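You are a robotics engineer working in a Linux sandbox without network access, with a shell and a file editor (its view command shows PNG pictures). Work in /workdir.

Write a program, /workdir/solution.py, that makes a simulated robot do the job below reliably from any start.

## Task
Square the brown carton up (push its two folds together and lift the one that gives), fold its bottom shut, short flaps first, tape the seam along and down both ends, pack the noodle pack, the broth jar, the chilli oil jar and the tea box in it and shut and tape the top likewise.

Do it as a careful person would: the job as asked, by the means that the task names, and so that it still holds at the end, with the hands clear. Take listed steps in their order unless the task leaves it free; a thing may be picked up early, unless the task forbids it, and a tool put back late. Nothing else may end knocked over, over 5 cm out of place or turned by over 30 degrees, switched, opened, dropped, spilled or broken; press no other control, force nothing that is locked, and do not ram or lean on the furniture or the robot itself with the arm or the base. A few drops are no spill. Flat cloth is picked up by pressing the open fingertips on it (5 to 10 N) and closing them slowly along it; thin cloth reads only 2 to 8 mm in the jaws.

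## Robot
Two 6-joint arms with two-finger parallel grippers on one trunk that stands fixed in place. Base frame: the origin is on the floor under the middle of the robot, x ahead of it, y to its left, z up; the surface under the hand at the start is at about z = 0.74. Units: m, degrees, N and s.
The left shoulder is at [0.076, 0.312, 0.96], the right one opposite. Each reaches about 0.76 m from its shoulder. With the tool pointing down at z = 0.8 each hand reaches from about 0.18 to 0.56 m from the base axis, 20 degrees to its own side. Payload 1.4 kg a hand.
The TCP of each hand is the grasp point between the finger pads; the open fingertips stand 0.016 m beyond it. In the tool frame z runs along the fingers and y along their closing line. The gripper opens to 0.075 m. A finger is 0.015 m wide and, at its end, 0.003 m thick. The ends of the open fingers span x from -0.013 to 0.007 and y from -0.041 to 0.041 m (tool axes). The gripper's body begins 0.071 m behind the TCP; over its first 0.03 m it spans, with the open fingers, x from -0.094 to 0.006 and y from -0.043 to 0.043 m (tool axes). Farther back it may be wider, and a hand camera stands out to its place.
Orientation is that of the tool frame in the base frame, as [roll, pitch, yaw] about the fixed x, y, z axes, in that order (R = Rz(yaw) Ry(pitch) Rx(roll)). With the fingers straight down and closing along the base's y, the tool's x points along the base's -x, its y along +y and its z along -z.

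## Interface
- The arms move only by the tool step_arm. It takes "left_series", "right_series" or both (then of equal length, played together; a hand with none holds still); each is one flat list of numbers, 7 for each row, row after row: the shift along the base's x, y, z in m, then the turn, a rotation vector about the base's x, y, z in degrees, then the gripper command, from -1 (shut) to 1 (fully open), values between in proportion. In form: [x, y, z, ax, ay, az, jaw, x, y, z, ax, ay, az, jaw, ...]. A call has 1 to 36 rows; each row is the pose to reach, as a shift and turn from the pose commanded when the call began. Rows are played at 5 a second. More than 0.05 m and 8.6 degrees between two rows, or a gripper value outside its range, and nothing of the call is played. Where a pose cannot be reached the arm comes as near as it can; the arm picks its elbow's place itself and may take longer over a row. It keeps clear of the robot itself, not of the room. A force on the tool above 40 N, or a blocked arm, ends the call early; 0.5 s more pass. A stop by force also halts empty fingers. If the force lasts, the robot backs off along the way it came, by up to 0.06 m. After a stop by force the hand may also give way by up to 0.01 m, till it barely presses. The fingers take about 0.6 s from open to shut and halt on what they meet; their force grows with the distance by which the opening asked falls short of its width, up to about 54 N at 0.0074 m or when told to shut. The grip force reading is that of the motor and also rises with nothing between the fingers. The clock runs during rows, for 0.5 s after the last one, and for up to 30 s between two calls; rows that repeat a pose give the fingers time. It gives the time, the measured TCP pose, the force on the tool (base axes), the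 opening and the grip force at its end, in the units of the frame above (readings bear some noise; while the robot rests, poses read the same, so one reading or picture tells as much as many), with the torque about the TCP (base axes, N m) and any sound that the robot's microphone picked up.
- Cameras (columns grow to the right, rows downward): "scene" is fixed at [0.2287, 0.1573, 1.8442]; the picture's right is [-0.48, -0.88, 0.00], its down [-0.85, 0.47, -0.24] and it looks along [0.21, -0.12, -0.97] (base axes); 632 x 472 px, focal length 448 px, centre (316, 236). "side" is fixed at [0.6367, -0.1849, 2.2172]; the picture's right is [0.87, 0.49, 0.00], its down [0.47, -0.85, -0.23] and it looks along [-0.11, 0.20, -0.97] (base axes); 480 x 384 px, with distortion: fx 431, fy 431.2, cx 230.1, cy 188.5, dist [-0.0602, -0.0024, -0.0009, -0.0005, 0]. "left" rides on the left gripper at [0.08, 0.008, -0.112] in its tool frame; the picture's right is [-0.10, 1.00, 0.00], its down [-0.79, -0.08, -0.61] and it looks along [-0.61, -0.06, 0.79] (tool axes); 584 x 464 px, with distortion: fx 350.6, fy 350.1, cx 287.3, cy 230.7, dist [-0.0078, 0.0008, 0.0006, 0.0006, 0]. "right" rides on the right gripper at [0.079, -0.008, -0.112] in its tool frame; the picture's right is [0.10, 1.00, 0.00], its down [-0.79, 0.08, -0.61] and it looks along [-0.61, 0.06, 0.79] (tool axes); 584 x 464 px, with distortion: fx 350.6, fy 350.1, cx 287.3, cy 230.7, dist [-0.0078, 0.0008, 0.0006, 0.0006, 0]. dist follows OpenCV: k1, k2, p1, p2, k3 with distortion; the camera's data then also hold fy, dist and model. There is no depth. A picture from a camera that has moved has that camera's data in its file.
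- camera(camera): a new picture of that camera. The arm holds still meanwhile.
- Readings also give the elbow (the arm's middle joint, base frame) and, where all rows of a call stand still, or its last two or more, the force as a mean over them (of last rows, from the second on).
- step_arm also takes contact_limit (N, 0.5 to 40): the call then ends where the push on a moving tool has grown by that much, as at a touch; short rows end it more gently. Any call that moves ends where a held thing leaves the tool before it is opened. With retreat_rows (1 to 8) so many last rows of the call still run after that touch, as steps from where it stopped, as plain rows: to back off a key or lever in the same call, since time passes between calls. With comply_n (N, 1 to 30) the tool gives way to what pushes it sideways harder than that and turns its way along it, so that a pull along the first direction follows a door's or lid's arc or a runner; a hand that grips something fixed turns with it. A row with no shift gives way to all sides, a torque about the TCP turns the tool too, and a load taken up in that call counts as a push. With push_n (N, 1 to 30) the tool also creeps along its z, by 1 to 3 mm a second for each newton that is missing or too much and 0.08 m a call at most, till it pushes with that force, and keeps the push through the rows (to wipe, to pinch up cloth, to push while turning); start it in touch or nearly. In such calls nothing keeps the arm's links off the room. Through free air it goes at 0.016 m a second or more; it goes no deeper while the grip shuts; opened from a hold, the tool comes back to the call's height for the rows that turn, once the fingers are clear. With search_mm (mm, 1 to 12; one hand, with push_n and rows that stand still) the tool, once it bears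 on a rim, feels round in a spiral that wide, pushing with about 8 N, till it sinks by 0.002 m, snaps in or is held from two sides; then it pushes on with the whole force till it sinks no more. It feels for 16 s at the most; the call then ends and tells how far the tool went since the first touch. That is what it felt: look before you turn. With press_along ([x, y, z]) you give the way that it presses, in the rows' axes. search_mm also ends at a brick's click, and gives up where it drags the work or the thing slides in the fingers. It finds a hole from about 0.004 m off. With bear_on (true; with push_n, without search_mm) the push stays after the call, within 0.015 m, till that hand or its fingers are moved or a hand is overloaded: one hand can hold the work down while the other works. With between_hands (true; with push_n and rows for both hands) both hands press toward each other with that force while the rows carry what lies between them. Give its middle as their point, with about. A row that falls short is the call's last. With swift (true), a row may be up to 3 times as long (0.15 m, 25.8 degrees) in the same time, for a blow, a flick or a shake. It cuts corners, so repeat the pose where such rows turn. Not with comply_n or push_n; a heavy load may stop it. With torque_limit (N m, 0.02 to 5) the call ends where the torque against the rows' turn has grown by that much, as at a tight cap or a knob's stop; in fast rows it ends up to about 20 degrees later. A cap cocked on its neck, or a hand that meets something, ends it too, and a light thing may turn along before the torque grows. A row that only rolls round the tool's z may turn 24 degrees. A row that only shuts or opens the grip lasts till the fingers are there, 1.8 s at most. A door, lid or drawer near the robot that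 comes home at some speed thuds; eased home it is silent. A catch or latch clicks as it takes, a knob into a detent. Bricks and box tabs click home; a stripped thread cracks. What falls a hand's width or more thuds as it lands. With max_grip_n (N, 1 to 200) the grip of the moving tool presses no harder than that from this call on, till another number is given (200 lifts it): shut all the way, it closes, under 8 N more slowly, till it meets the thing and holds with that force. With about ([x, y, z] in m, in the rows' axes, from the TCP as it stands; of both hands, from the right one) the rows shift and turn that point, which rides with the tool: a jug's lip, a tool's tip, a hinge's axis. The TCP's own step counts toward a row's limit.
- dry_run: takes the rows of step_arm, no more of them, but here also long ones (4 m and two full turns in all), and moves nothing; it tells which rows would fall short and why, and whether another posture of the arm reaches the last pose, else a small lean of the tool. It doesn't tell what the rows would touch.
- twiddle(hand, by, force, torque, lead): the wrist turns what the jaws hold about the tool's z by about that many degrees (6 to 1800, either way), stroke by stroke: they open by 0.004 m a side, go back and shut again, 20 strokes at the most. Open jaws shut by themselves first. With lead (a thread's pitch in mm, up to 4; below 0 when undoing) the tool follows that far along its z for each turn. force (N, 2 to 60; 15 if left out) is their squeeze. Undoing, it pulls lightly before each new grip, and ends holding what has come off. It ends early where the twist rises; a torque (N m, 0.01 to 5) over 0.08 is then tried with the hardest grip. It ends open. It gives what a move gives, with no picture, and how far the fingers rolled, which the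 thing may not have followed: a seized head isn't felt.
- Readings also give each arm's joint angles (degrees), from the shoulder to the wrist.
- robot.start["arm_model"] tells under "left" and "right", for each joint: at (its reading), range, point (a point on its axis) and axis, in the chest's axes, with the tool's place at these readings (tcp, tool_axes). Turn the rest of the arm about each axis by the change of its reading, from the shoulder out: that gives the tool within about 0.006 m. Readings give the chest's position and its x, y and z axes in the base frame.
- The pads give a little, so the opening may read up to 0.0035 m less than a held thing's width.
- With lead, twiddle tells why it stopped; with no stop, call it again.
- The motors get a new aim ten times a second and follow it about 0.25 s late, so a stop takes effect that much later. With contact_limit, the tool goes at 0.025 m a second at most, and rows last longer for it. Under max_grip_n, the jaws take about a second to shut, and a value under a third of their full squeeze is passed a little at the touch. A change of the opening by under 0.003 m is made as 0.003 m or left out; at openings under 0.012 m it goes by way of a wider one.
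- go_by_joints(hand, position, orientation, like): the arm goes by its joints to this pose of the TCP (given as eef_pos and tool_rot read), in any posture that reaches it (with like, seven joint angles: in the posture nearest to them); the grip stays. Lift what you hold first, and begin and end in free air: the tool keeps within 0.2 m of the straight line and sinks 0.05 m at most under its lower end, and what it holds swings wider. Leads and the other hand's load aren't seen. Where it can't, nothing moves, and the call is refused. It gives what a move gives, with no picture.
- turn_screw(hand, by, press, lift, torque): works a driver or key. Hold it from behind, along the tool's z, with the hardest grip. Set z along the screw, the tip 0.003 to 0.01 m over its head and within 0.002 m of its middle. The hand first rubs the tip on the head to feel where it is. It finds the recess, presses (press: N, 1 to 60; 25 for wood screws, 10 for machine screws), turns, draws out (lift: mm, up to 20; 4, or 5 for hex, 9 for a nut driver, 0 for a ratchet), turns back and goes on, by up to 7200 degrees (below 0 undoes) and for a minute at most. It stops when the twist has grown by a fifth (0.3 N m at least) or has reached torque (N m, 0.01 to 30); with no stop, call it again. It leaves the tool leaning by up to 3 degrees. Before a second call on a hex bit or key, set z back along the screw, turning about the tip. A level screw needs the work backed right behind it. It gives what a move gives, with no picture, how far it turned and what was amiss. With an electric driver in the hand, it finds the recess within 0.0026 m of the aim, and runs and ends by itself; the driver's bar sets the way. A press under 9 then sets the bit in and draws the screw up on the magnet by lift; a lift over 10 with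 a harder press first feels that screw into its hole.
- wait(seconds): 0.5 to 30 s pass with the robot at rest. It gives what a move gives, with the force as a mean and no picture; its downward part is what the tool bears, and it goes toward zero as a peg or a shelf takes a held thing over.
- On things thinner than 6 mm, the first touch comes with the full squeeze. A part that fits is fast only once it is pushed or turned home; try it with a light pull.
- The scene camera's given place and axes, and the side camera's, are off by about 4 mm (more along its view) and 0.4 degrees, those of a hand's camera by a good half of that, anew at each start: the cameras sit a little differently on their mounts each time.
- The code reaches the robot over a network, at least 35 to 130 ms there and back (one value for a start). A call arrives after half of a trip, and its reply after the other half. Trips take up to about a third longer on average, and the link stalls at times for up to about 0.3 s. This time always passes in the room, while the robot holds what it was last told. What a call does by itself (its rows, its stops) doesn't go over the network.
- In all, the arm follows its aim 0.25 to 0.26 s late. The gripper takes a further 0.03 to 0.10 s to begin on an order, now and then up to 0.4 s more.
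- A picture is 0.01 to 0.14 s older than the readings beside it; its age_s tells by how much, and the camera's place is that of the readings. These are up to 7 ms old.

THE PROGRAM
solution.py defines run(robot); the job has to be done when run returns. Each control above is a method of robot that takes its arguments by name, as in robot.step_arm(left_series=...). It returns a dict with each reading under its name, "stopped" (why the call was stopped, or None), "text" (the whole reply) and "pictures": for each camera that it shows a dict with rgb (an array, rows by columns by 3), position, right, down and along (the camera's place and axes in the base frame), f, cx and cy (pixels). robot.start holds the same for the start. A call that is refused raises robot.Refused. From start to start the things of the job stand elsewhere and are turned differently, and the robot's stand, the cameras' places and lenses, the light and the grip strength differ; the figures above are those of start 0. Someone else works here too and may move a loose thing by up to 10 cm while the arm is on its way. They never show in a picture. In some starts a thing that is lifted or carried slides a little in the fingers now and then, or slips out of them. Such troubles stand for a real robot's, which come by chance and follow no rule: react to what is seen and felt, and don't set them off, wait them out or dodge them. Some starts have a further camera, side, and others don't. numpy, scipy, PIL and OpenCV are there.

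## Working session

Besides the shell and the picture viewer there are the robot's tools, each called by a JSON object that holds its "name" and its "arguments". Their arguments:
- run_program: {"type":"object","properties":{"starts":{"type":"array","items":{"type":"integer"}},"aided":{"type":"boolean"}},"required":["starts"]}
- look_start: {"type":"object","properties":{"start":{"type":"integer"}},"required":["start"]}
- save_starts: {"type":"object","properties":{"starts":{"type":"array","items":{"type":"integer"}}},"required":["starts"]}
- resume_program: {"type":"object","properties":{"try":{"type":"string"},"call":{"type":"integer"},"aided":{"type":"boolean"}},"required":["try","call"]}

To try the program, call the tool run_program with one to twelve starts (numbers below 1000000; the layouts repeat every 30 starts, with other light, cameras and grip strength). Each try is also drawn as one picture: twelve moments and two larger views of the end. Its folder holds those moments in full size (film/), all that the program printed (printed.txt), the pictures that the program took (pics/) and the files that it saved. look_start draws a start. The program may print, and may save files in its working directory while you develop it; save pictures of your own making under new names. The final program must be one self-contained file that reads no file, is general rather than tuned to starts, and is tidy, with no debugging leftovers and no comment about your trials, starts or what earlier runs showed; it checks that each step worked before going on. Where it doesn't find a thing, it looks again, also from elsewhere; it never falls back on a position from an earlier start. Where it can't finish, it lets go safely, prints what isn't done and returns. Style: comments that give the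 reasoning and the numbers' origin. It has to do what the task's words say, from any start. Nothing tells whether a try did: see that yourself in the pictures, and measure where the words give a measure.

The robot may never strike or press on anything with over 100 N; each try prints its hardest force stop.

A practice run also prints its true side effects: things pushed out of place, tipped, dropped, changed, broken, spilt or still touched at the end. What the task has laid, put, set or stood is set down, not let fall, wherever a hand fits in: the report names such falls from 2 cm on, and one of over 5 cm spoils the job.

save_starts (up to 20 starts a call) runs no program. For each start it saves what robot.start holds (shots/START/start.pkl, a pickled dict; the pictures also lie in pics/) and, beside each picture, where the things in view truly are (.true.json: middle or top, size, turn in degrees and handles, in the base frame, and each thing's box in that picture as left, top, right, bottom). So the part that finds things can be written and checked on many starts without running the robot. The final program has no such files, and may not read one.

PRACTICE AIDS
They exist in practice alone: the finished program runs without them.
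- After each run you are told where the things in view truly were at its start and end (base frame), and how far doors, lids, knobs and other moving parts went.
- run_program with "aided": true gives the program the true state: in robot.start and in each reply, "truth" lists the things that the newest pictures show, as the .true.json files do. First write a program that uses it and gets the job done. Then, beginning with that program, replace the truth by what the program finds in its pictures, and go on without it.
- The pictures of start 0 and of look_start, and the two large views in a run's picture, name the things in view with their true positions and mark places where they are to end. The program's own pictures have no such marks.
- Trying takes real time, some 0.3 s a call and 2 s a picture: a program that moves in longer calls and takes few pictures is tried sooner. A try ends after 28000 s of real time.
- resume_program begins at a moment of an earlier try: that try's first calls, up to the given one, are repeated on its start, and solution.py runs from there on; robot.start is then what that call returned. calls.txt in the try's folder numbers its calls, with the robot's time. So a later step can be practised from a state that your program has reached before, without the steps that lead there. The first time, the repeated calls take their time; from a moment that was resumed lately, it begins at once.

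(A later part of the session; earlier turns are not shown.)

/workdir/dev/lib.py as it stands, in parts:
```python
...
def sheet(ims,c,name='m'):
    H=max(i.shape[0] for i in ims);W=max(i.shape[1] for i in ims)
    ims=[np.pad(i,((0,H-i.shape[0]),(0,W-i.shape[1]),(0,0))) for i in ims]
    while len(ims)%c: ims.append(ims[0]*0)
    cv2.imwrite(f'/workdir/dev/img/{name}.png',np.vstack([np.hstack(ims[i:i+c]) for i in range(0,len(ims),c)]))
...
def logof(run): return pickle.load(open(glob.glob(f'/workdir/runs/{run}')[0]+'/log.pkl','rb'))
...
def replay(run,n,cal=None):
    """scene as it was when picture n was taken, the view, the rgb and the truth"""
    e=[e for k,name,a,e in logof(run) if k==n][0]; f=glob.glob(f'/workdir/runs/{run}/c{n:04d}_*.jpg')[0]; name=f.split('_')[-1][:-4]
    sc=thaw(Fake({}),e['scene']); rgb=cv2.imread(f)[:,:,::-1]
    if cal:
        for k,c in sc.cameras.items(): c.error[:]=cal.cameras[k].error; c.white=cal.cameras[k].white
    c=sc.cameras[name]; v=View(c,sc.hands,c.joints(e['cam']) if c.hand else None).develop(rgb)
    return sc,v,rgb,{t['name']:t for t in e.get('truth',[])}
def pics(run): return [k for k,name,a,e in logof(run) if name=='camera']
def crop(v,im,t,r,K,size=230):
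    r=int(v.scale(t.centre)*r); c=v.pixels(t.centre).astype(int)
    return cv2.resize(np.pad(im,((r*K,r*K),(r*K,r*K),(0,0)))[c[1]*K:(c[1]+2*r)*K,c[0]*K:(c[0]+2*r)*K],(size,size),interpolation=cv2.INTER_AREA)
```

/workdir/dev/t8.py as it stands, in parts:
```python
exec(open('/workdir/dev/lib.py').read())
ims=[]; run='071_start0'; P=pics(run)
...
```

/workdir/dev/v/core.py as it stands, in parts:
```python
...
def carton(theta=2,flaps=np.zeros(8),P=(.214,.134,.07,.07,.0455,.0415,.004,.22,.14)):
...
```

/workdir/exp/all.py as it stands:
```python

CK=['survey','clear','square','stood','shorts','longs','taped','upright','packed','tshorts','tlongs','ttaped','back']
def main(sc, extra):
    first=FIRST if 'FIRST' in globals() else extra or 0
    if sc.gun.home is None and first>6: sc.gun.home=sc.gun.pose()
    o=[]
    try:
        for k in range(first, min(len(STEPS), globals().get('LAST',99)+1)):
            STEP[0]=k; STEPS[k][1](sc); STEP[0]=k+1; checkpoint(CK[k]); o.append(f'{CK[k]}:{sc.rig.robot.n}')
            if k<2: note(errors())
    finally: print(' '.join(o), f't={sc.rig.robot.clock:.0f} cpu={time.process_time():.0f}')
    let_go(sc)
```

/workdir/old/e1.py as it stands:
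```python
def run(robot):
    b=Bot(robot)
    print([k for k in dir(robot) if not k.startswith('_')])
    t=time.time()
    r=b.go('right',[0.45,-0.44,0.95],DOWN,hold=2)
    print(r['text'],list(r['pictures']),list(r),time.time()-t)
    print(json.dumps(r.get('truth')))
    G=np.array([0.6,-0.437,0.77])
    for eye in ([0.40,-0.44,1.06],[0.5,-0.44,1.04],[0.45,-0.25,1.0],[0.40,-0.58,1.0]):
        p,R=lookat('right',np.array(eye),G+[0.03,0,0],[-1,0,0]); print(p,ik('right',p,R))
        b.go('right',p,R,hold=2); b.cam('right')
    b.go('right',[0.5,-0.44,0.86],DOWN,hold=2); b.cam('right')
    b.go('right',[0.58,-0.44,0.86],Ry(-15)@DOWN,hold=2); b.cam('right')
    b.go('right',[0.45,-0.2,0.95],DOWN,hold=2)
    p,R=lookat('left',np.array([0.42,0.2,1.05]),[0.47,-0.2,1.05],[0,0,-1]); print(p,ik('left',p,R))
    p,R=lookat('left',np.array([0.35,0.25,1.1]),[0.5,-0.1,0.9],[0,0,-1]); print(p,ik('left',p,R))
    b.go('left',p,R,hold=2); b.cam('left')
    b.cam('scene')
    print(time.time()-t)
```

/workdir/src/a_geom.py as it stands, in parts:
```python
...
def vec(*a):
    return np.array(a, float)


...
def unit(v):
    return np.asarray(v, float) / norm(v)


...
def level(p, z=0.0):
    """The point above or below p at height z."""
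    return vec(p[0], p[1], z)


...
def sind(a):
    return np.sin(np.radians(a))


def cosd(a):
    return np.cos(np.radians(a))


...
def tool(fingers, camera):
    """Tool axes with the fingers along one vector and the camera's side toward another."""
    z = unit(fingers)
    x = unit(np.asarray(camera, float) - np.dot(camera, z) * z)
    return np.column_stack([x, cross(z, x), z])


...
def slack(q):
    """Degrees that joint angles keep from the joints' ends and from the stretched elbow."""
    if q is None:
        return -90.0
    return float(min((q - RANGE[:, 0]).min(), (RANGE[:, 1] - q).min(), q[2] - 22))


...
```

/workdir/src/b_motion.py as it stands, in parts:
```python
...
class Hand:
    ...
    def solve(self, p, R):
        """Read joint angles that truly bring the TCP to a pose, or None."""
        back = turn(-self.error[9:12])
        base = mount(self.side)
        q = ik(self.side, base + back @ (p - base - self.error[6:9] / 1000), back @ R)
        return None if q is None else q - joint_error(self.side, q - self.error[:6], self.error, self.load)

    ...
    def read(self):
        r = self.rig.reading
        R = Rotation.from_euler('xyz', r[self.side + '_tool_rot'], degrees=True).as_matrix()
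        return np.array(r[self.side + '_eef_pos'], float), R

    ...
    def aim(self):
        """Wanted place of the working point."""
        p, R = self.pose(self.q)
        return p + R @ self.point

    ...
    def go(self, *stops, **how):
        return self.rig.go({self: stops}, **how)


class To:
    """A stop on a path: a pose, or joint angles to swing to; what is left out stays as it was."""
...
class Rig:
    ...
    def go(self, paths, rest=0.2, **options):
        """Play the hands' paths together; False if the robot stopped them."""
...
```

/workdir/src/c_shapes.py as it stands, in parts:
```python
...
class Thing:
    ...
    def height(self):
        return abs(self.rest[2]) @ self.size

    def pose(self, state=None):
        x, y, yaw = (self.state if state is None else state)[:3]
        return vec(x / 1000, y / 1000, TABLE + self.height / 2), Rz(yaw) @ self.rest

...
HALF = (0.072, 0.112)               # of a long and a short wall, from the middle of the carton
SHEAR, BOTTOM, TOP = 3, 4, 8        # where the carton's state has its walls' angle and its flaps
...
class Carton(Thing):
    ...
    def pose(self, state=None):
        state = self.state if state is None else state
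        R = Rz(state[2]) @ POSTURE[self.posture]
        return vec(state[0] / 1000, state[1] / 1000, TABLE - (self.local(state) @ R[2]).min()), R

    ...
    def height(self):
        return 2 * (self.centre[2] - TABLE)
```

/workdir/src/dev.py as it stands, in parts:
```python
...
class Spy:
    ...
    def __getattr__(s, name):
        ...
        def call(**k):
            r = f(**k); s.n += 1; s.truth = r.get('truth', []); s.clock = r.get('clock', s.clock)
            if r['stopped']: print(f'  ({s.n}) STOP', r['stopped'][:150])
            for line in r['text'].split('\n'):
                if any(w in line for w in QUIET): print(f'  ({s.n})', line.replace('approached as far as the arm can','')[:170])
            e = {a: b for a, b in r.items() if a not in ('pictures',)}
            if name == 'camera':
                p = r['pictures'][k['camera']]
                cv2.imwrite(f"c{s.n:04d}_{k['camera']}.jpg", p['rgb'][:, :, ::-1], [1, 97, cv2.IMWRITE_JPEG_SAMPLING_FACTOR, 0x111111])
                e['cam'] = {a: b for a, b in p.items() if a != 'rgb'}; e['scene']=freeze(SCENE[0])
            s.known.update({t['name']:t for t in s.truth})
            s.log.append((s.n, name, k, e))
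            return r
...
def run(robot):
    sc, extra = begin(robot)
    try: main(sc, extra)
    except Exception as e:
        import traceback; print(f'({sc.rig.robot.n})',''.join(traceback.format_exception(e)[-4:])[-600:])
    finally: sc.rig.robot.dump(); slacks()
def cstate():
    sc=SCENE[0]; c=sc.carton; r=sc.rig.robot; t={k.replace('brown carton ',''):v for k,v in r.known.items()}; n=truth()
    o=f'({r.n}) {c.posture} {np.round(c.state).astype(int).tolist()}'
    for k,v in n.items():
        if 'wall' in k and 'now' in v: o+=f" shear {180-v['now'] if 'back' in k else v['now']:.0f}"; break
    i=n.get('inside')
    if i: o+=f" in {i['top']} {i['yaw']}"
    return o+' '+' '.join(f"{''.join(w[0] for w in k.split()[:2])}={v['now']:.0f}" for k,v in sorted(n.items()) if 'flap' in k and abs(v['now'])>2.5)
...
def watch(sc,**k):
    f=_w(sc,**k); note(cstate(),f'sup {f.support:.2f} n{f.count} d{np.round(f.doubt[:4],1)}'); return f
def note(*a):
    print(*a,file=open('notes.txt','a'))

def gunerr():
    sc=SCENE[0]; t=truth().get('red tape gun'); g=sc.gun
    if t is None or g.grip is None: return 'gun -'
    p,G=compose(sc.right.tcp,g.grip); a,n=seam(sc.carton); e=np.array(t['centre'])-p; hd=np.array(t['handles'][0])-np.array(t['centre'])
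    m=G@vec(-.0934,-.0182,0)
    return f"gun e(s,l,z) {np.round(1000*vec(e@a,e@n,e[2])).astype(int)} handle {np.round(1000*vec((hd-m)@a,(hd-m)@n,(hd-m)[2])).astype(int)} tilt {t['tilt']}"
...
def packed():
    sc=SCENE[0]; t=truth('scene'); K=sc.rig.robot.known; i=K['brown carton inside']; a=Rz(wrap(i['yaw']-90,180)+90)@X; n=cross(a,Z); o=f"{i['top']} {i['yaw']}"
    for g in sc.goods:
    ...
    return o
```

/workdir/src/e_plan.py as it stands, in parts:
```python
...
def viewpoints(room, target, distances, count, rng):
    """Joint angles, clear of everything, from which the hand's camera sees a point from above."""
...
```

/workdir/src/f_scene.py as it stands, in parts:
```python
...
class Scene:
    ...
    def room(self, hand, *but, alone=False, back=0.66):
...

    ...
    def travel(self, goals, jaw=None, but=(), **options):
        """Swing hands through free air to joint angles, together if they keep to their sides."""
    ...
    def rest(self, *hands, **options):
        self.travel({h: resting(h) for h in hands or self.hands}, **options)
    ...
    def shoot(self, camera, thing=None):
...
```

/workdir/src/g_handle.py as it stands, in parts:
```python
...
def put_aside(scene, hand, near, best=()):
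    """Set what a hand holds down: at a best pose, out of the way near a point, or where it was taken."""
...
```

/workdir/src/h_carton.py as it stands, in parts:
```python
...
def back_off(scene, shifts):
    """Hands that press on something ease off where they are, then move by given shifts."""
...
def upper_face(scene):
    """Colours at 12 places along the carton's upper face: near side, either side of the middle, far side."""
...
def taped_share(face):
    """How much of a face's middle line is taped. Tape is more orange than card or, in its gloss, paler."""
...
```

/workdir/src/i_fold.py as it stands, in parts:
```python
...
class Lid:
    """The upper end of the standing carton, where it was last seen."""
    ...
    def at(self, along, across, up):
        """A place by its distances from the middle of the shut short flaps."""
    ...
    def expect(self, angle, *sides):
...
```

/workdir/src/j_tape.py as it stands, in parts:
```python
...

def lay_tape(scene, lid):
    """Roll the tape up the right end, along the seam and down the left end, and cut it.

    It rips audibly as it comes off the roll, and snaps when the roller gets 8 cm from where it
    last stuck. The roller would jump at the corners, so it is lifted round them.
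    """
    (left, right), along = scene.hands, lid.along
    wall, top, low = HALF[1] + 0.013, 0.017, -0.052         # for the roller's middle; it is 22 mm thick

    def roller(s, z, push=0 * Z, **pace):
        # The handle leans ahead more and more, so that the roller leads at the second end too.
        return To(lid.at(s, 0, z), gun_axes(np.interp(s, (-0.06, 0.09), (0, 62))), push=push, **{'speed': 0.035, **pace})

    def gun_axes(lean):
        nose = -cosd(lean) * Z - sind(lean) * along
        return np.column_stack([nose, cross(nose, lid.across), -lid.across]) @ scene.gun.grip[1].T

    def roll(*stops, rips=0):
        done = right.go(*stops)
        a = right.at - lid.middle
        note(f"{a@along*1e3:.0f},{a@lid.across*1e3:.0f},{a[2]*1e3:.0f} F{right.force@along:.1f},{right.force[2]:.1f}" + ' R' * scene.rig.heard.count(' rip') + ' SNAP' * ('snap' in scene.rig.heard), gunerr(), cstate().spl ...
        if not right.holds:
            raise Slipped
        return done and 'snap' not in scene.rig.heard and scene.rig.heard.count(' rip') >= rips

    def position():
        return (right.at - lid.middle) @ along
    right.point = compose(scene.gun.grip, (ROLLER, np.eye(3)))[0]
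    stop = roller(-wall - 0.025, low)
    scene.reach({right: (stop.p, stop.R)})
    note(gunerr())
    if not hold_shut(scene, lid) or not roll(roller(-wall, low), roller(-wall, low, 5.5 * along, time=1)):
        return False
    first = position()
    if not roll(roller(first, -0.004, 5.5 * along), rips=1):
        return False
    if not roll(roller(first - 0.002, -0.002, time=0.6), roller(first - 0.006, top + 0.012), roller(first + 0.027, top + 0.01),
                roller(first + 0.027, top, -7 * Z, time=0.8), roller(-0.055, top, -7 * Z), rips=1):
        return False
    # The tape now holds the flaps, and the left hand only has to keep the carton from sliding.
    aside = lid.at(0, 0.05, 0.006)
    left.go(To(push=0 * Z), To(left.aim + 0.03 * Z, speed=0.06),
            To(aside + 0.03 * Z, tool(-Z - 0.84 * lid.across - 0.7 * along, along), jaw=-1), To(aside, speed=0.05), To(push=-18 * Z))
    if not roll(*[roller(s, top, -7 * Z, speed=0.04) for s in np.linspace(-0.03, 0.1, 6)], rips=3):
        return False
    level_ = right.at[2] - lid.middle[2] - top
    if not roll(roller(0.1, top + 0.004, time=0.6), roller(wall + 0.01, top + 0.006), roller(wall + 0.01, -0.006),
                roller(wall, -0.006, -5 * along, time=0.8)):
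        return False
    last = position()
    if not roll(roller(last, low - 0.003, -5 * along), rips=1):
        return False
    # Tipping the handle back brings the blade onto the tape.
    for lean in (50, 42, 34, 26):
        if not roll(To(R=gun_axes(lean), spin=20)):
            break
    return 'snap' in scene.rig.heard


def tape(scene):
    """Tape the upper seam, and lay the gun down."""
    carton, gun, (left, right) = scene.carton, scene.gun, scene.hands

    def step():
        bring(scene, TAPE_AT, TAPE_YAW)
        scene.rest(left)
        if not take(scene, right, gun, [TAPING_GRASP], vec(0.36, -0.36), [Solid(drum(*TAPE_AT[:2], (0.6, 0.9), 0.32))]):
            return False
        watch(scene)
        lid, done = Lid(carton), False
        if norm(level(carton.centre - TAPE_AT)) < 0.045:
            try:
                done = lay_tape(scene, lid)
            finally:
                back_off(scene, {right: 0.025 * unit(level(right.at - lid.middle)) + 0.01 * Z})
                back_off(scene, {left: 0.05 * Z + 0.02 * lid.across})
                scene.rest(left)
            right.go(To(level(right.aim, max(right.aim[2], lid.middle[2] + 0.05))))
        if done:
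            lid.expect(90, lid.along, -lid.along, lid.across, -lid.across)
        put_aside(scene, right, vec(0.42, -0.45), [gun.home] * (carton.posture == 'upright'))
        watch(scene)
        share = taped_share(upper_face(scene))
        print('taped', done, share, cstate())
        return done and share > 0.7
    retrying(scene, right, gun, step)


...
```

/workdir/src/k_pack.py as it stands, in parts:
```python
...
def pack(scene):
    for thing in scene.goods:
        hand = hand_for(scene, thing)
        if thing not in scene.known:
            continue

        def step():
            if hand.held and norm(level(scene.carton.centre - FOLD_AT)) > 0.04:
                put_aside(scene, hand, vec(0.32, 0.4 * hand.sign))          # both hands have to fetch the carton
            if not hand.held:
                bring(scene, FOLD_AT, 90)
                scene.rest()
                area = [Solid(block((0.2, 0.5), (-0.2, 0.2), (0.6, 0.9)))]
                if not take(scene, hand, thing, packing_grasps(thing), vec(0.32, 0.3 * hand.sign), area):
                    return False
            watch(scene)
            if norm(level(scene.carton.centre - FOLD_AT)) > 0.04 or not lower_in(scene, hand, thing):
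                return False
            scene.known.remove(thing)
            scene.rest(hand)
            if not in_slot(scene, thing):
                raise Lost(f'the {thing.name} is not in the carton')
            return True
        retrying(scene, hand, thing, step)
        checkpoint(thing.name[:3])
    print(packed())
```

View /workdir/dev/img/m.png

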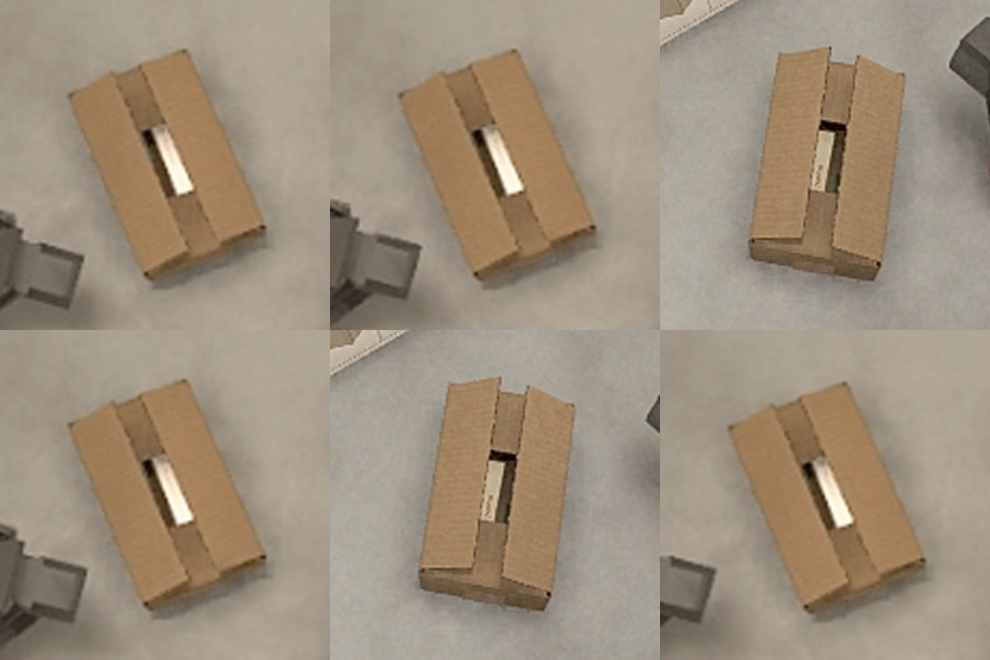

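```bash
cd /workdir; python3 - <<'E'
s=open('src/j_tape.py').read()
s=s[s.index('def lay_tape'):s.index('def tape(scene')]
s=s.replace("        note(f","        print(re.findall('heard: (.*)',scene.rig.heard),f").replace(", gunerr(), cstate().split('shear')[-1])",", gunerr()[12:26],end=' | ')")
s=s.replace("return done and 'snap' not in scene.rig.heard and scene.rig.heard.count(' rip') >= rips","return done")
s=s.replace("    if not roll(roller(first, -0.004","    for z in np.arange(low+.004,-.02,.004): roll(roller(first,z,5.5*along))\n    if not roll(roller(first, -0.004")
s=s.replace("    if not roll(roller(last, low - 0.003","    for z in np.arange(-.02,low-.003,-.004): roll(roller(last,z,-5*along))\n    if not roll(roller(last, low - 0.003")
s=s.replace("            break\n    return 'snap' in scene.rig.heard","            break\n        if 'snap' in scene.rig.heard: break\n    return True")
s+='''
def main(sc,extra):
    c,(left,right)=sc.carton,sc.hands; watch(sc); lid=Lid(c); lay_tape(sc,lid)
    back_off(sc, {right: 0.025 * unit(level(right.at - lid.middle)) + 0.01 * Z})
    back_off(sc, {left: 0.05 * Z + 0.02 * lid.across})
    sc.rest(left); right.go(To(level(right.aim, max(right.aim[2], lid.middle[2] + 0.05))))
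    lid.expect(90, lid.along, -lid.along, lid.across, -lid.across)
    put_aside(sc, right, vec(0.42, -0.45)); watch(sc); print(taped_share(upper_face(sc)),cstate())
    for h in sc.hands:
        o=h.sign*lid.along; tgt=lid.middle+HALF[1]*o-.04*Z
        for tau in (55,45,35):
            R=tool(-cosd(tau)*Z-sind(tau)*o,Z)@tool(vec(-sind(22), 0, cosd(22)), X).T
            for R in (R,):
                q=h.solve(tgt+.2*(cosd(tau)*Z+sind(tau)*o)-R@vec(.08,0,-.112),R)
            if q is not None and slack(q)>2: break
        else:
            vp=viewpoints(sc.room(h),tgt,(.2,.3),60,sc.rng); q=max(vp,key=lambda q:unit(h.pose(q)[0]+h.pose(q)[1]@vec(.08,0,-.112)-tgt)@o)
        sc.travel({h:q}); sc.shoot(sc.cameras[h.side]); sc.rest(h)
'''
open('exp/e1.py','w').write(s)
E
./mk e1.py 073 @567
```

```text
(no output)
```

{"name": "resume_program", "arguments": {"try": "runs/073_start0", "call": 567, "aided": true}}

```text
start 0: the program ran to its end; ended at 1187 s after 54 calls; force stops 0; side effects: none; picture: runs/074_start0/film.png
truly, at the start (base frame, m): brown carton middle [0.494, 0.032, 0.742], turned -79.0 degrees; noodle pack middle [0.526, 0.315, 0.761], turned 98.0 degrees; brown carton inside top [0.455, 0.024, 0.813], turned -79.0 degrees; broth jar middle [0.611, -0.252, 0.773], turned -84.0 degrees; chilli oil jar middle [0.682, -0.185, 0.769], turned -12.0 degrees; tea box middle [0.739, 0.296, 0.77], turned -172.0 degrees; red tape gun middle [0.588, -0.437, 0.769], turned -8.0 degrees; brown carton right bottom flap middle [0.453, -0.16, 0.744], turned to -0.0 degrees (shut 90.0, open 0.0); brown carton back bottom flap middle [0.441, -0.121, 0.751], turned to 0.0 degrees (shut 90.0, open 0.0)
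truly, at the end (base frame, m): brown carton middle [0.528, 0.015, 0.787], turned -37.0 degrees; red tape gun middle [0.353, -0.358, 0.769], turned -111.0 degrees; brown carton back wall middle [0.437, -0.097, 0.787], turned to 88.0 degrees (shut 90.0, open 0.0); brown carton back top flap middle [0.459, -0.068, 0.833], turned to 90.3 degrees (shut 90.0, open 0.0); brown carton right top flap middle [0.544, -0.086, 0.829], turned to 90.0 degrees (shut 90.0, open 0.0); brown carton left wall middle [0.394, 0.027, 0.787], turned to 92.0 degrees (shut 90.0, open 0.0)
truly, parts that move: brown carton right bottom flap turns from 90 (shut) to 0 (open) degrees: -0 at the start, -0 to 89.7 on the way, 89.7 at the end; brown carton back bottom flap turns from 90 (shut) to 0 (open) degrees: 0 at the start, 0 to 90 on the way, 90 at the end; brown carton back top flap turns from 90 (shut) to 0 (open) degrees: 52.4 at the start, 52.3 to 90.3 on the way, 90.3 at the end; brown carton front top flap turns from 90 (shut) to 0 (open) degrees: 52.7 at the start, 52.7 to 90.3 on the way, 90.3 at the end; brown carton left top flap turns from 90 (shut) to 0 (open) degrees: 88.5 at the start, 88.5 to 90 on the way, 90 at the end; brown carton right top flap turns from 90 (shut) to 0 (open) degrees: 88.5 at the start, 88.5 to 90 on the way, 90 at the end; brown carton back wall turns from 90 (shut) to 0 (open) degrees: 88 at the start, 88 to 88 on the way, 88 at the end; brown carton left wall turns from 90 (shut) to 0 (open) degrees: 92 at the start, 92 to 92 on the way, 92 at the end
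['rip'] -120,-1,-60 F4.6,2.2 R  [-8 -2 -2] ha | [] -119,-1,-58 F5.0,3.1  [-8 -2 -3] ha | [] -119,-1,-54 F5.0,3.1  [-8 -2 -3] ha | [] -119,-1,-50 F5.0,2.9  [-8 -2 -3] ha | [] -119,-1,-46 F5.0,2.7  [-8 -2 -3] ha | ['rip'] -119,-2,-41 F5.0,2.6 R  [-8 -2 -3] ha | [] -119,-2,-38 F5.0,2.8  [-8 -3 -3] ha | ['snap, rip'] -119,-2,-33 F4.9,2.2 R SNAP  [-8 -3 -3] ha | ['rip'] -119,-2,-13 F5.0,2.3 R  [-8 -2 -2] ha | ['rip, rip'] -60,2,18 F0.3,-6.9 R R  [-5  0  1] ha | ['rip, rip, rip, rip'] 99,-4,15 F-0.3,-6.9 R R R R  [-8  0  2] ha | ['rip'] 124,-3,-6 F-5.6,-0.2 R  [-2  2 -2] ha | ['rip'] 125,-1,-19 F-5.5,-0.4 R  [-1  1 -1] ha | [] 125,0,-23 F-5.2,-0.2  [-2  2  0] ha | [] 125,1,-27 F-5.2,-0.3  [-2  1 -1] ha | [] 125,0,-29 F-5.6,-0.7  [-2  2 -1] ha | ['rip'] 125,0,-34 F-5.6,-0.6 R  [-3  2 -1] ha | [] 125,1,-37 F-5.4,-0.6  [-3  2 -1] ha | [] 125,1,-40 F-5.6,-0.8  [-3  2 -1] ha | ['snap, rip'] 125,0,-46 F-5.5,-0.5 R SNAP  [-3  2  0] ha | ['rip'] 125,0,-50 F-5.5,-0.6 R  [-2  2  0] ha | [] 125,0,-52 F-5.6,-0.8  [-2  1  0] ha | [] 124,1,-51 F-5.5,-0.9  [-2  2 -2] ha | [] 123,2,-50 F-4.9,-0.5  [-1  1 -1] ha | ['snap'] 124,5,-48 F-5.4,-1.2 SNAP  [ 0  2 -2] ha | 1.0 (615) upright [480, -38, -37, 90, 90, 90, 90, 90, 90, 90, 90, 90] shear 92 in [0.485, -0.042, 0.748] -37.0 bt=90 ft=90 lt=90 rt=90
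```

```bash
cd /workdir; ls runs/074_start0/*.jpg | tail -4; python3 - <<'E'
exec(open('/workdir/dev/lib.py').read())
ims=[]
for n in pics('074_start0')[-3:]:
    sc,v,rgb,T=replay('074_start0',n); K=2
    im=cv2.resize((255*(rgb[:,:,::-1]/255.)**.7).astype(np.uint8),None,fx=K,fy=K,interpolation=cv2.INTER_CUBIC)
    ims.append(crop(v,im,sc.carton,.17,K,400))
sheet(ims,3)
E
```

```text
runs/074_start0/c0614_side.jpg
runs/074_start0/c0615_scene.jpg
runs/074_start0/c0617_left.jpg
runs/074_start0/c0620_right.jpg
```

View /workdir/dev/img/m.png

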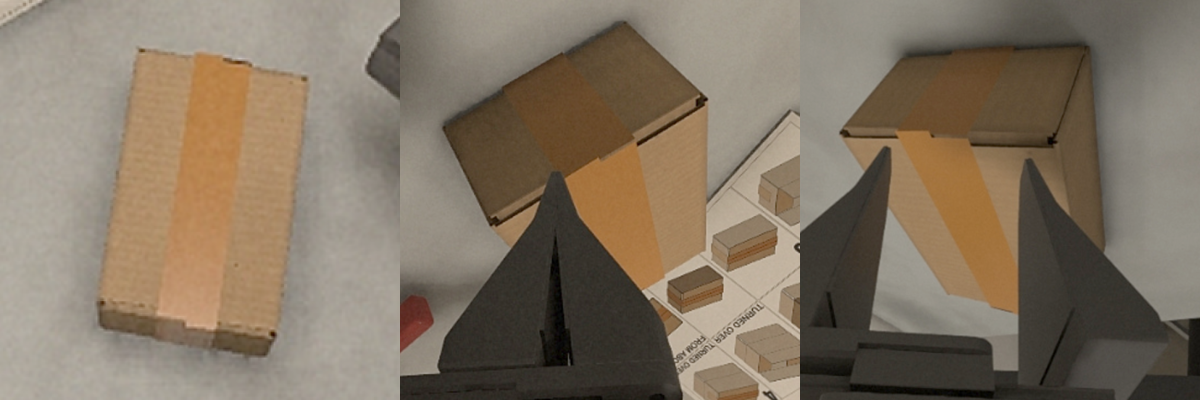

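```bash
cd /workdir; python3 - <<'E'
exec(open('/workdir/dev/lib.py').read())
# rectify the leaflet from hand-camera pictures
import itertools
best=[]
for run in ('074_start0','062_start0','062_start1','062_start5'):
    for n,name,k,e in logof(run):
        if name=='camera' and k['camera'] in('left','right'):
            c=e['cam']; al=np.array(c['along']); p=np.array(c['position']); t=(0.85-p[2])/al[2]; hit=p+t*al
            if hit[0]>.62 and t>0: print(run,n,np.round(hit,2),np.round(t,2))
E
```

```text
(no output)
```

```bash
cd /workdir; python3 - <<'E'
import cv2
a=cv2.imread('start0/pics/000_side.png'); b=cv2.imread('runs/074_start0/c0617_left.jpg')
print(a.shape,b.shape)
E
```

```text
(384, 480, 3) (464, 584, 3)
```

View /workdir/runs/074_start0/c0617_left.jpg

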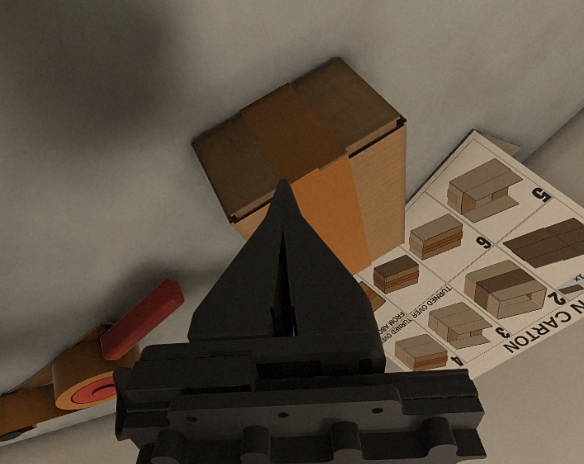

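```bash
cd /workdir; cat > dev/ed.py <<'E'
def sub(f,a,b):
    f='/workdir/src/'+f if '/' not in f else f
    s=open(f).read(); assert s.count(a)==1,(f,a,s.count(a)); open(f,'w').write(s.replace(a,b))
def cut(f,a,b,new):
    f='/workdir/src/'+f if '/' not in f else f
    s=open(f).read(); i=s.index(a); j=s.index(b,i+1) if b else len(s); open(f,'w').write(s[:i]+new+s[j:])
E
python3 - <<'E'
exec(open('/workdir/dev/ed.py').read())
f='j_tape.py'
sub(f,'''    wall, top, low = HALF[1] + 0.013, 0.017, -0.052         # for the roller's middle; it is 22 mm thick
''','''    wall, top = HALF[1] + 0.013, 0.017          # for the roller's middle; it is 22 mm thick
    # The top's tape goes down to the bottom's, at half the wall's height. Pressed on, the roller
    # ends 7 mm under its aim at the first end and 3 mm over it at the second.
    low = (-0.029, -0.041) if scene.carton.posture == 'upright' else (-0.05, -0.055)
''')
sub(f,"return done and 'snap' not in scene.rig.heard and scene.rig.heard.count(' rip') >= rips",
"return done and (may_snap or 'snap' not in scene.rig.heard) and scene.rig.heard.count(' rip') >= rips")
sub(f,"def roll(*stops, rips=0):","def roll(*stops, rips=0, may_snap=False):")
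sub(f,"roller(-wall - 0.025, low)","roller(-wall - 0.025, low[0])")
sub(f,"roll(roller(-wall, low), roller(-wall, low, 5.5 * along, time=1))","roll(roller(-wall, low[0]), roller(-wall, low[0], 5.5 * along, time=1), may_snap=True)")
sub(f,"roll(roller(first, -0.004, 5.5 * along), rips=1)","roll(roller(first, -0.004, 5.5 * along), rips=1, may_snap=True)")
sub(f,"roll(roller(last, low - 0.003, -5 * along), rips=1)","roll(roller(last, low[1], -5 * along), rips=1, may_snap=True)")
sub(f,"    level_ = right.at[2] - lid.middle[2] - top\n","")
sub(f,'''    # Tipping the handle back brings the blade onto the tape.
    for lean in (50, 42, 34, 26):
        if not roll(To(R=gun_axes(lean), spin=20)):
            break
    return 'snap' in scene.rig.heard
''','''    # Tipping the handle back brings the blade onto the tape.
    for lean in (50, 42, 34, 26):
        if not roll(To(R=gun_axes(lean), spin=20)):
            break
    note('cut', 'snap' in scene.rig.heard)
    return True
''')
sub(f,"        print('taped', done, share, cstate())\n","        note('taped', done, share, cstate())\n")
sub('dev.py',"import traceback; print(f'({sc.rig.robot.n})',''.join(traceback.format_exception(e)[-4:])[-600:])","import traceback; print(f'({sc.rig.robot.n})',repr(e)[:200],' '.join(f'{f.name}:{f.lineno}' for f in traceback.extract_tb(e.__traceback__)[2:]))")
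sub('dev.py',"if r['stopped']: print(f'  ({s.n}) STOP', r['stopped'][:150])","if r['stopped']: (note if 'held thing left' in r['stopped'] else print)(f'  ({s.n}) STOP', r['stopped'][:110])\n            if 'thud' in r['text']: print(f'  ({s.n}) thud')")
sub('k_pack.py',"    print(packed())","    note(packed())")
E
./mk all.py
```

```text
(no output)
```

{"name": "run_program", "arguments": {"starts": [0,1,2,3], "aided": true}}

```text
start 0: the program ran to its end; ended at 290 s after 136 calls; force stops 0; side effects: none; picture: runs/075_start0/film.png
truly, at the start (base frame, m): brown carton middle [0.494, 0.032, 0.742], turned -79.0 degrees; noodle pack middle [0.526, 0.315, 0.761], turned 98.0 degrees; brown carton inside top [0.455, 0.024, 0.813], turned -79.0 degrees; broth jar middle [0.611, -0.252, 0.773], turned -84.0 degrees; chilli oil jar middle [0.682, -0.185, 0.769], turned -12.0 degrees; tea box middle [0.739, 0.296, 0.77], turned -172.0 degrees; red tape gun middle [0.588, -0.437, 0.769], turned -8.0 degrees; brown carton right bottom flap middle [0.453, -0.16, 0.744], turned to -0.0 degrees (shut 90.0, open 0.0); brown carton back bottom flap middle [0.441, -0.121, 0.751], turned to 0.0 degrees (shut 90.0, open 0.0)
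truly, at the end (base frame, m): brown carton middle [0.427, 0.087, 0.742], turned -84.0 degrees; noodle pack middle [0.296, 0.428, 0.761], turned -90.0 degrees; brown carton inside top [0.387, 0.083, 0.813], turned -84.0 degrees; broth jar middle [0.611, -0.252, 0.773], turned -84.0 degrees; chilli oil jar middle [0.294, -0.458, 0.769], turned -142.0 degrees; tea box middle [0.739, 0.296, 0.77], turned -172.0 degrees; brown carton back top flap middle [0.522, -0.043, 0.75], turned to 0.5 degrees (shut 90.0, open 0.0); brown carton back wall middle [0.441, -0.052, 0.751], turned to 178.0 degrees (shut 90.0, open 0.0); brown carton left bottom flap middle [0.346, 0.119, 0.748], turned to 0.2 degrees (shut 90.0, open 0.0); brown carton left wall middle [0.423, 0.127, 0.748], turned to 2.0 degrees (shut 90.0, open 0.0); brown carton back bottom flap middle [0.36, -0.06, 0.75], turned to 0.4 degrees (shut 90.0, open 0.0); brown carton front bottom flap middle [0.346, 0.079, 0.742], turned to 0.0 degrees (shut 90.0, open 0.0); brown carton left top flap middle [0.5, 0.135, 0.748], turned to 0.2 degrees (shut 90.0, open 0.0); brown carton front top flap middle [0.508, 0.096, 0.742], turned to 0.0 degrees (shut 90.0, open 0.0); red tape gun middle [0.588, -0.437, 0.769], turned -8.0 degrees; carton leaflet middle [0.837, -0.116, 0.873], turned -86.0 degrees
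truly, parts that move: brown carton right bottom flap turns from 90 (shut) to 0 (open) degrees: -0 at the start, -0 to -0 on the way, -0 at the end; brown carton back bottom flap turns from 90 (shut) to 0 (open) degrees: 0 at the start, 0 to 0.6 on the way, 0.4 at the end; brown carton left bottom flap turns from 90 (shut) to 0 (open) degrees: 0 at the start, 0 to 0.2 on the way, 0.2 at the end; brown carton front bottom flap turns from 90 (shut) to 0 (open) degrees: 0 at the start, 0 to 0.3 on the way, 0 at the end; brown carton left wall turns from 90 (shut) to 0 (open) degrees: 2 at the start, 2 to 2 on the way, 2 at the end; brown carton left top flap turns from 90 (shut) to 0 (open) degrees: 0 at the start, 0 to 0.2 on the way, 0.2 at the end; brown carton front top flap turns from 90 (shut) to 0 (open) degrees: 0 at the start, 0 to 0 on the way, 0 at the end; brown carton back wall turns from 90 (shut) to 0 (open) degrees: 178 at the start, 178 to 178 on the way, 178 at the end
survey:47 clear:82 t=290 cpu=46
(136) Stuck('not found: carton') square_up:1822 watch:2568 watch:1734 find:1346

start 1: the program ran to its end; ended at 287 s after 164 calls; force stops 0; side effects: none; picture: runs/075_start1/film.png
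truly, at the start (base frame, m): brown carton middle [0.444, 0.194, 0.742], turned 22.0 degrees; noodle pack middle [0.727, 0.392, 0.761], turned 137.0 degrees; brown carton inside top [0.459, 0.157, 0.813], turned 22.0 degrees; broth jar middle [0.602, -0.006, 0.773], turned -91.0 degrees; chilli oil jar middle [0.483, -0.045, 0.769], turned -54.0 degrees; tea box middle [0.422, 0.391, 0.77], turned 138.0 degrees; brown carton left top flap middle [0.378, 0.25, 0.748], turned to 0.0 degrees (shut 90.0, open 0.0); brown carton front top flap middle [0.413, 0.269, 0.742], turned to 0.0 degrees (shut 90.0, open 0.0); brown carton left wall middle [0.407, 0.179, 0.748], turned to 2.0 degrees (shut 90.0, open 0.0); red tape gun middle [0.438, -0.26, 0.769], turned 15.0 degrees; brown carton left bottom flap middle [0.436, 0.107, 0.748], turned to 0.0 degrees (shut 90.0, open 0.0); brown carton front bottom flap middle [0.475, 0.118, 0.742], turned to 0.0 degrees (shut 90.0, open 0.0); brown carton back top flap middle [0.543, 0.322, 0.751], turned to 0.0 degrees (shut 90.0, open 0.0); brown carton back wall middle [0.574, 0.246, 0.751], turned to 178.0 degrees (shut 90.0, open 0.0); brown carton back bottom flap middle [0.604, 0.171, 0.751], turned to 0.0 degrees (shut 90.0, open 0.0); brown carton right bottom flap middle [0.64, 0.19, 0.744], turned to -0.0 degrees (shut 90.0, open 0.0)
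truly, at the end (base frame, m): noodle pack middle [0.727, 0.392, 0.761], turned 137.0 degrees; brown carton inside top [0.459, 0.157, 0.813], turned 22.0 degrees; broth jar middle [0.602, -0.006, 0.773], turned -91.0 degrees; chilli oil jar middle [0.483, -0.045, 0.769], turned -54.0 degrees; tea box middle [0.298, 0.457, 0.77], turned 179.0 degrees; brown carton front top flap middle [0.413, 0.269, 0.742], turned to 0.0 degrees (shut 90.0, open 0.0); brown carton left top flap middle [0.378, 0.25, 0.748], turned to 0.0 degrees (shut 90.0, open 0.0); brown carton back top flap middle [0.543, 0.322, 0.751], turned to 0.0 degrees (shut 90.0, open 0.0); brown carton right top flap middle [0.582, 0.333, 0.744], turned to -0.0 degrees (shut 90.0, open 0.0); red tape gun middle [0.417, -0.434, 0.769], turned 0.0 degrees; brown carton left wall middle [0.407, 0.179, 0.748], turned to 2.0 degrees (shut 90.0, open 0.0); brown carton back wall middle [0.574, 0.246, 0.751], turned to 178.0 degrees (shut 90.0, open 0.0); brown carton left bottom flap middle [0.436, 0.107, 0.748], turned to 0.0 degrees (shut 90.0, open 0.0); brown carton front bottom flap middle [0.475, 0.118, 0.742], turned to 0.0 degrees (shut 90.0, open 0.0); brown carton back bottom flap middle [0.604, 0.171, 0.751], turned to 0.0 degrees (shut 90.0, open 0.0)
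truly, parts that move: brown carton left top flap turns from 90 (shut) to 0 (open) degrees: 0 at the start, 0 to 0 on the way, 0 at the end; brown carton front top flap turns from 90 (shut) to 0 (open) degrees: 0 at the start, 0 to 0 on the way, 0 at the end; brown carton left wall turns from 90 (shut) to 0 (open) degrees: 2 at the start, 2 to 2 on the way, 2 at the end; brown carton left bottom flap turns from 90 (shut) to 0 (open) degrees: 0 at the start, 0 to 0 on the way, 0 at the end; brown carton front bottom flap turns from 90 (shut) to 0 (open) degrees: 0 at the start, 0 to 0 on the way, 0 at the end; brown carton back top flap turns from 90 (shut) to 0 (open) degrees: 0 at the start, 0 to 0 on the way, 0 at the end; brown carton back wall turns from 90 (shut) to 0 (open) degrees: 178 at the start, 178 to 178 on the way, 178 at the end; brown carton back bottom flap turns from 90 (shut) to 0 (open) degrees: 0 at the start, 0 to 0 on the way, 0 at the end
survey:47 t=287 cpu=33
(164) Stuck('the chilli oil jar cannot be handled') clear_away:1698 retrying:1618

start 2: the program ran to its end; ended at 911 s after 454 calls; force stops 0; side effects: none; picture: runs/075_start2/film.png
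truly, at the start (base frame, m): noodle pack middle [0.349, 0.302, 0.761], turned -29.0 degrees; brown carton inside top [0.525, 0.132, 0.813], turned -168.0 degrees; broth jar middle [0.391, -0.212, 0.773], turned 45.0 degrees; chilli oil jar middle [0.572, -0.156, 0.769], turned 159.0 degrees; tea box middle [0.475, 0.293, 0.77], turned -59.0 degrees; brown carton right top flap middle [0.372, -0.019, 0.744], turned to -0.0 degrees (shut 90.0, open 0.0); brown carton back top flap middle [0.412, -0.015, 0.751], turned to 0.0 degrees (shut 90.0, open 0.0); brown carton right wall middle [0.356, 0.056, 0.744], turned to 2.0 degrees (shut 90.0, open 0.0); brown carton right bottom flap middle [0.341, 0.132, 0.744], turned to -0.0 degrees (shut 90.0, open 0.0); brown carton back bottom flap middle [0.379, 0.144, 0.751], turned to 0.0 degrees (shut 90.0, open 0.0); brown carton back wall middle [0.396, 0.065, 0.751], turned to 178.0 degrees (shut 90.0, open 0.0); brown carton front top flap middle [0.549, 0.013, 0.742], turned to 0.0 degrees (shut 90.0, open 0.0); brown carton front bottom flap middle [0.516, 0.173, 0.742], turned to 0.0 degrees (shut 90.0, open 0.0); brown carton left top flap middle [0.588, 0.025, 0.748], turned to 0.0 degrees (shut 90.0, open 0.0); brown carton left bottom flap middle [0.556, 0.177, 0.748], turned to 0.0 degrees (shut 90.0, open 0.0); brown carton left wall middle [0.572, 0.101, 0.748], turned to 2.0 degrees (shut 90.0, open 0.0)
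truly, at the end (base frame, m): brown carton middle [0.443, -0.106, 0.856], turned -31.0 degrees; noodle pack middle [0.292, 0.43, 0.761], turned 99.0 degrees; brown carton inside top [0.48, -0.045, 0.896], turned -31.0 degrees; broth jar middle [0.29, -0.436, 0.773], turned -55.0 degrees; chilli oil jar middle [0.374, -0.437, 0.769], turned 80.0 degrees; tea box middle [0.391, 0.436, 0.77], turned 0.0 degrees; red tape gun middle [0.384, -0.287, 0.769], turned -49.0 degrees; brown carton front bottom flap middle [0.461, -0.075, 0.902], turned to 90.5 degrees (shut 90.0, open 0.0); brown carton front top flap middle [0.443, -0.105, 0.775], turned to 1.2 degrees (shut 90.0, open 0.0); brown carton right bottom flap middle [0.549, -0.085, 0.893], turned to 98.6 degrees (shut 90.0, open 0.0); brown carton left bottom flap middle [0.417, -0.008, 0.893], turned to 98.3 degrees (shut 90.0, open 0.0); brown carton right wall middle [0.578, -0.105, 0.856], turned to 87.3 degrees (shut 90.0, open 0.0); brown carton left wall middle [0.387, 0.012, 0.856], turned to 87.3 degrees (shut 90.0, open 0.0); brown carton back bottom flap middle [0.504, -0.017, 0.902], turned to 90.6 degrees (shut 90.0, open 0.0)
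truly, parts that move: brown carton right top flap turns from 90 (shut) to 0 (open) degrees: -0 at the start, -0.1 to -0 on the way, -0 at the end; brown carton back top flap turns from 90 (shut) to 0 (open) degrees: 0 at the start, -11.7 to 10.5 on the way, -0.5 at the end; brown carton right wall turns from 90 (shut) to 0 (open) degrees: 2 at the start, 2 to 92.6 on the way, 87.3 at the end; brown carton right bottom flap turns from 90 (shut) to 0 (open) degrees: -0 at the start, -0.1 to 162.5 on the way, 98.6 at the end; brown carton back bottom flap turns from 90 (shut) to 0 (open) degrees: 0 at the start, -12.7 to 90.9 on the way, 90.6 at the end; brown carton back wall turns from 90 (shut) to 0 (open) degrees: 178 at the start, 45 to 178 on the way, 92.7 at the end; brown carton front top flap turns from 90 (shut) to 0 (open) degrees: 0 at the start, -1.9 to 4.4 on the way, 1.2 at the end; brown carton front bottom flap turns from 90 (shut) to 0 (open) degrees: 0 at the start, -0.1 to 90.9 on the way, 90.5 at the end
survey:46 clear:116 square:149 stood:157 shorts:178 longs:221 t=911 cpu=32
(454) Stuck('the tape gun cannot be handled') tape:2320 retrying:1618
slack 94r:-5 355l:-90 398l:-90

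start 3: the program ran to its end; ended at 306 s after 128 calls; force stops 0; side effects: none; picture: runs/075_start3/film.png
truly, at the start (base frame, m): brown carton middle [0.527, 0.05, 0.742], turned -95.0 degrees; noodle pack middle [0.467, 0.253, 0.761], turned -17.0 degrees; brown carton inside top [0.488, 0.054, 0.813], turned -95.0 degrees; broth jar middle [0.461, -0.228, 0.773], turned 58.0 degrees; chilli oil jar middle [0.689, -0.001, 0.769], turned 162.0 degrees; tea box middle [0.668, 0.295, 0.77], turned -159.0 degrees; brown carton back bottom flap middle [0.435, -0.083, 0.751], turned to 0.0 degrees (shut 90.0, open 0.0); brown carton back wall middle [0.516, -0.089, 0.751], turned to 178.0 degrees (shut 90.0, open 0.0); brown carton front bottom flap middle [0.446, 0.057, 0.742], turned to 0.0 degrees (shut 90.0, open 0.0); brown carton left bottom flap middle [0.453, 0.097, 0.748], turned to 0.0 degrees (shut 90.0, open 0.0); brown carton back top flap middle [0.597, -0.095, 0.751], turned to 0.0 degrees (shut 90.0, open 0.0); brown carton left wall middle [0.53, 0.09, 0.748], turned to 2.0 degrees (shut 90.0, open 0.0); brown carton front top flap middle [0.608, 0.044, 0.742], turned to 0.0 degrees (shut 90.0, open 0.0); brown carton left top flap middle [0.607, 0.084, 0.748], turned to 0.0 degrees (shut 90.0, open 0.0)
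truly, at the end (base frame, m): brown carton middle [0.44, 0.095, 0.742], turned -84.0 degrees; noodle pack middle [0.3, 0.432, 0.761], turned 101.0 degrees; brown carton inside top [0.401, 0.09, 0.814], turned -84.0 degrees; broth jar middle [0.299, -0.433, 0.773], turned 118.0 degrees; chilli oil jar middle [0.689, -0.001, 0.769], turned 162.0 degrees; tea box middle [0.668, 0.295, 0.77], turned -159.0 degrees; brown carton back wall middle [0.456, -0.044, 0.751], turned to 178.0 degrees (shut 90.0, open 0.0); brown carton back top flap middle [0.537, -0.035, 0.75], turned to 0.4 degrees (shut 90.0, open 0.0); brown carton left wall middle [0.436, 0.134, 0.748], turned to 2.0 degrees (shut 90.0, open 0.0); brown carton left bottom flap middle [0.359, 0.126, 0.748], turned to 0.4 degrees (shut 90.0, open 0.0); brown carton back bottom flap middle [0.375, -0.053, 0.75], turned to 0.2 degrees (shut 90.0, open 0.0); brown carton front bottom flap middle [0.36, 0.086, 0.742], turned to -0.0 degrees (shut 90.0, open 0.0); brown carton left top flap middle [0.513, 0.143, 0.748], turned to 0.2 degrees (shut 90.0, open 0.0); red tape gun middle [0.65, -0.363, 0.769], turned 0.0 degrees; brown carton front top flap middle [0.521, 0.104, 0.742], turned to -0.0 degrees (shut 90.0, open 0.0); carton leaflet middle [0.832, 0.055, 0.873], turned -89.0 degrees
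truly, parts that move: brown carton back bottom flap turns from 90 (shut) to 0 (open) degrees: 0 at the start, 0 to 0.5 on the way, 0.2 at the end; brown carton back wall turns from 90 (shut) to 0 (open) degrees: 178 at the start, 178 to 178 on the way, 178 at the end; brown carton front bottom flap turns from 90 (shut) to 0 (open) degrees: 0 at the start, 0 to 0 on the way, -0 at the end; brown carton left bottom flap turns from 90 (shut) to 0 (open) degrees: 0 at the start, 0 to 0.5 on the way, 0.4 at the end; brown carton back top flap turns from 90 (shut) to 0 (open) degrees: 0 at the start, 0 to 0.4 on the way, 0.4 at the end; brown carton left wall turns from 90 (shut) to 0 (open) degrees: 2 at the start, 2 to 2 on the way, 2 at the end; brown carton front top flap turns from 90 (shut) to 0 (open) degrees: 0 at the start, 0 to 0 on the way, -0 at the end; brown carton left top flap turns from 90 (shut) to 0 (open) degrees: 0 at the start, 0 to 0.2 on the way, 0.2 at the end
  (91) the right forearm leant on something, up to 14 N
  (92) the right forearm leant on something, up to 5 N
  (93) the right forearm leant on something, up to 5 N
survey:46 clear:72 square:95 t=306 cpu=44
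(128) Stuck('not found: carton') stand_up:1856 watch:2568 watch:1734 find:1346
```

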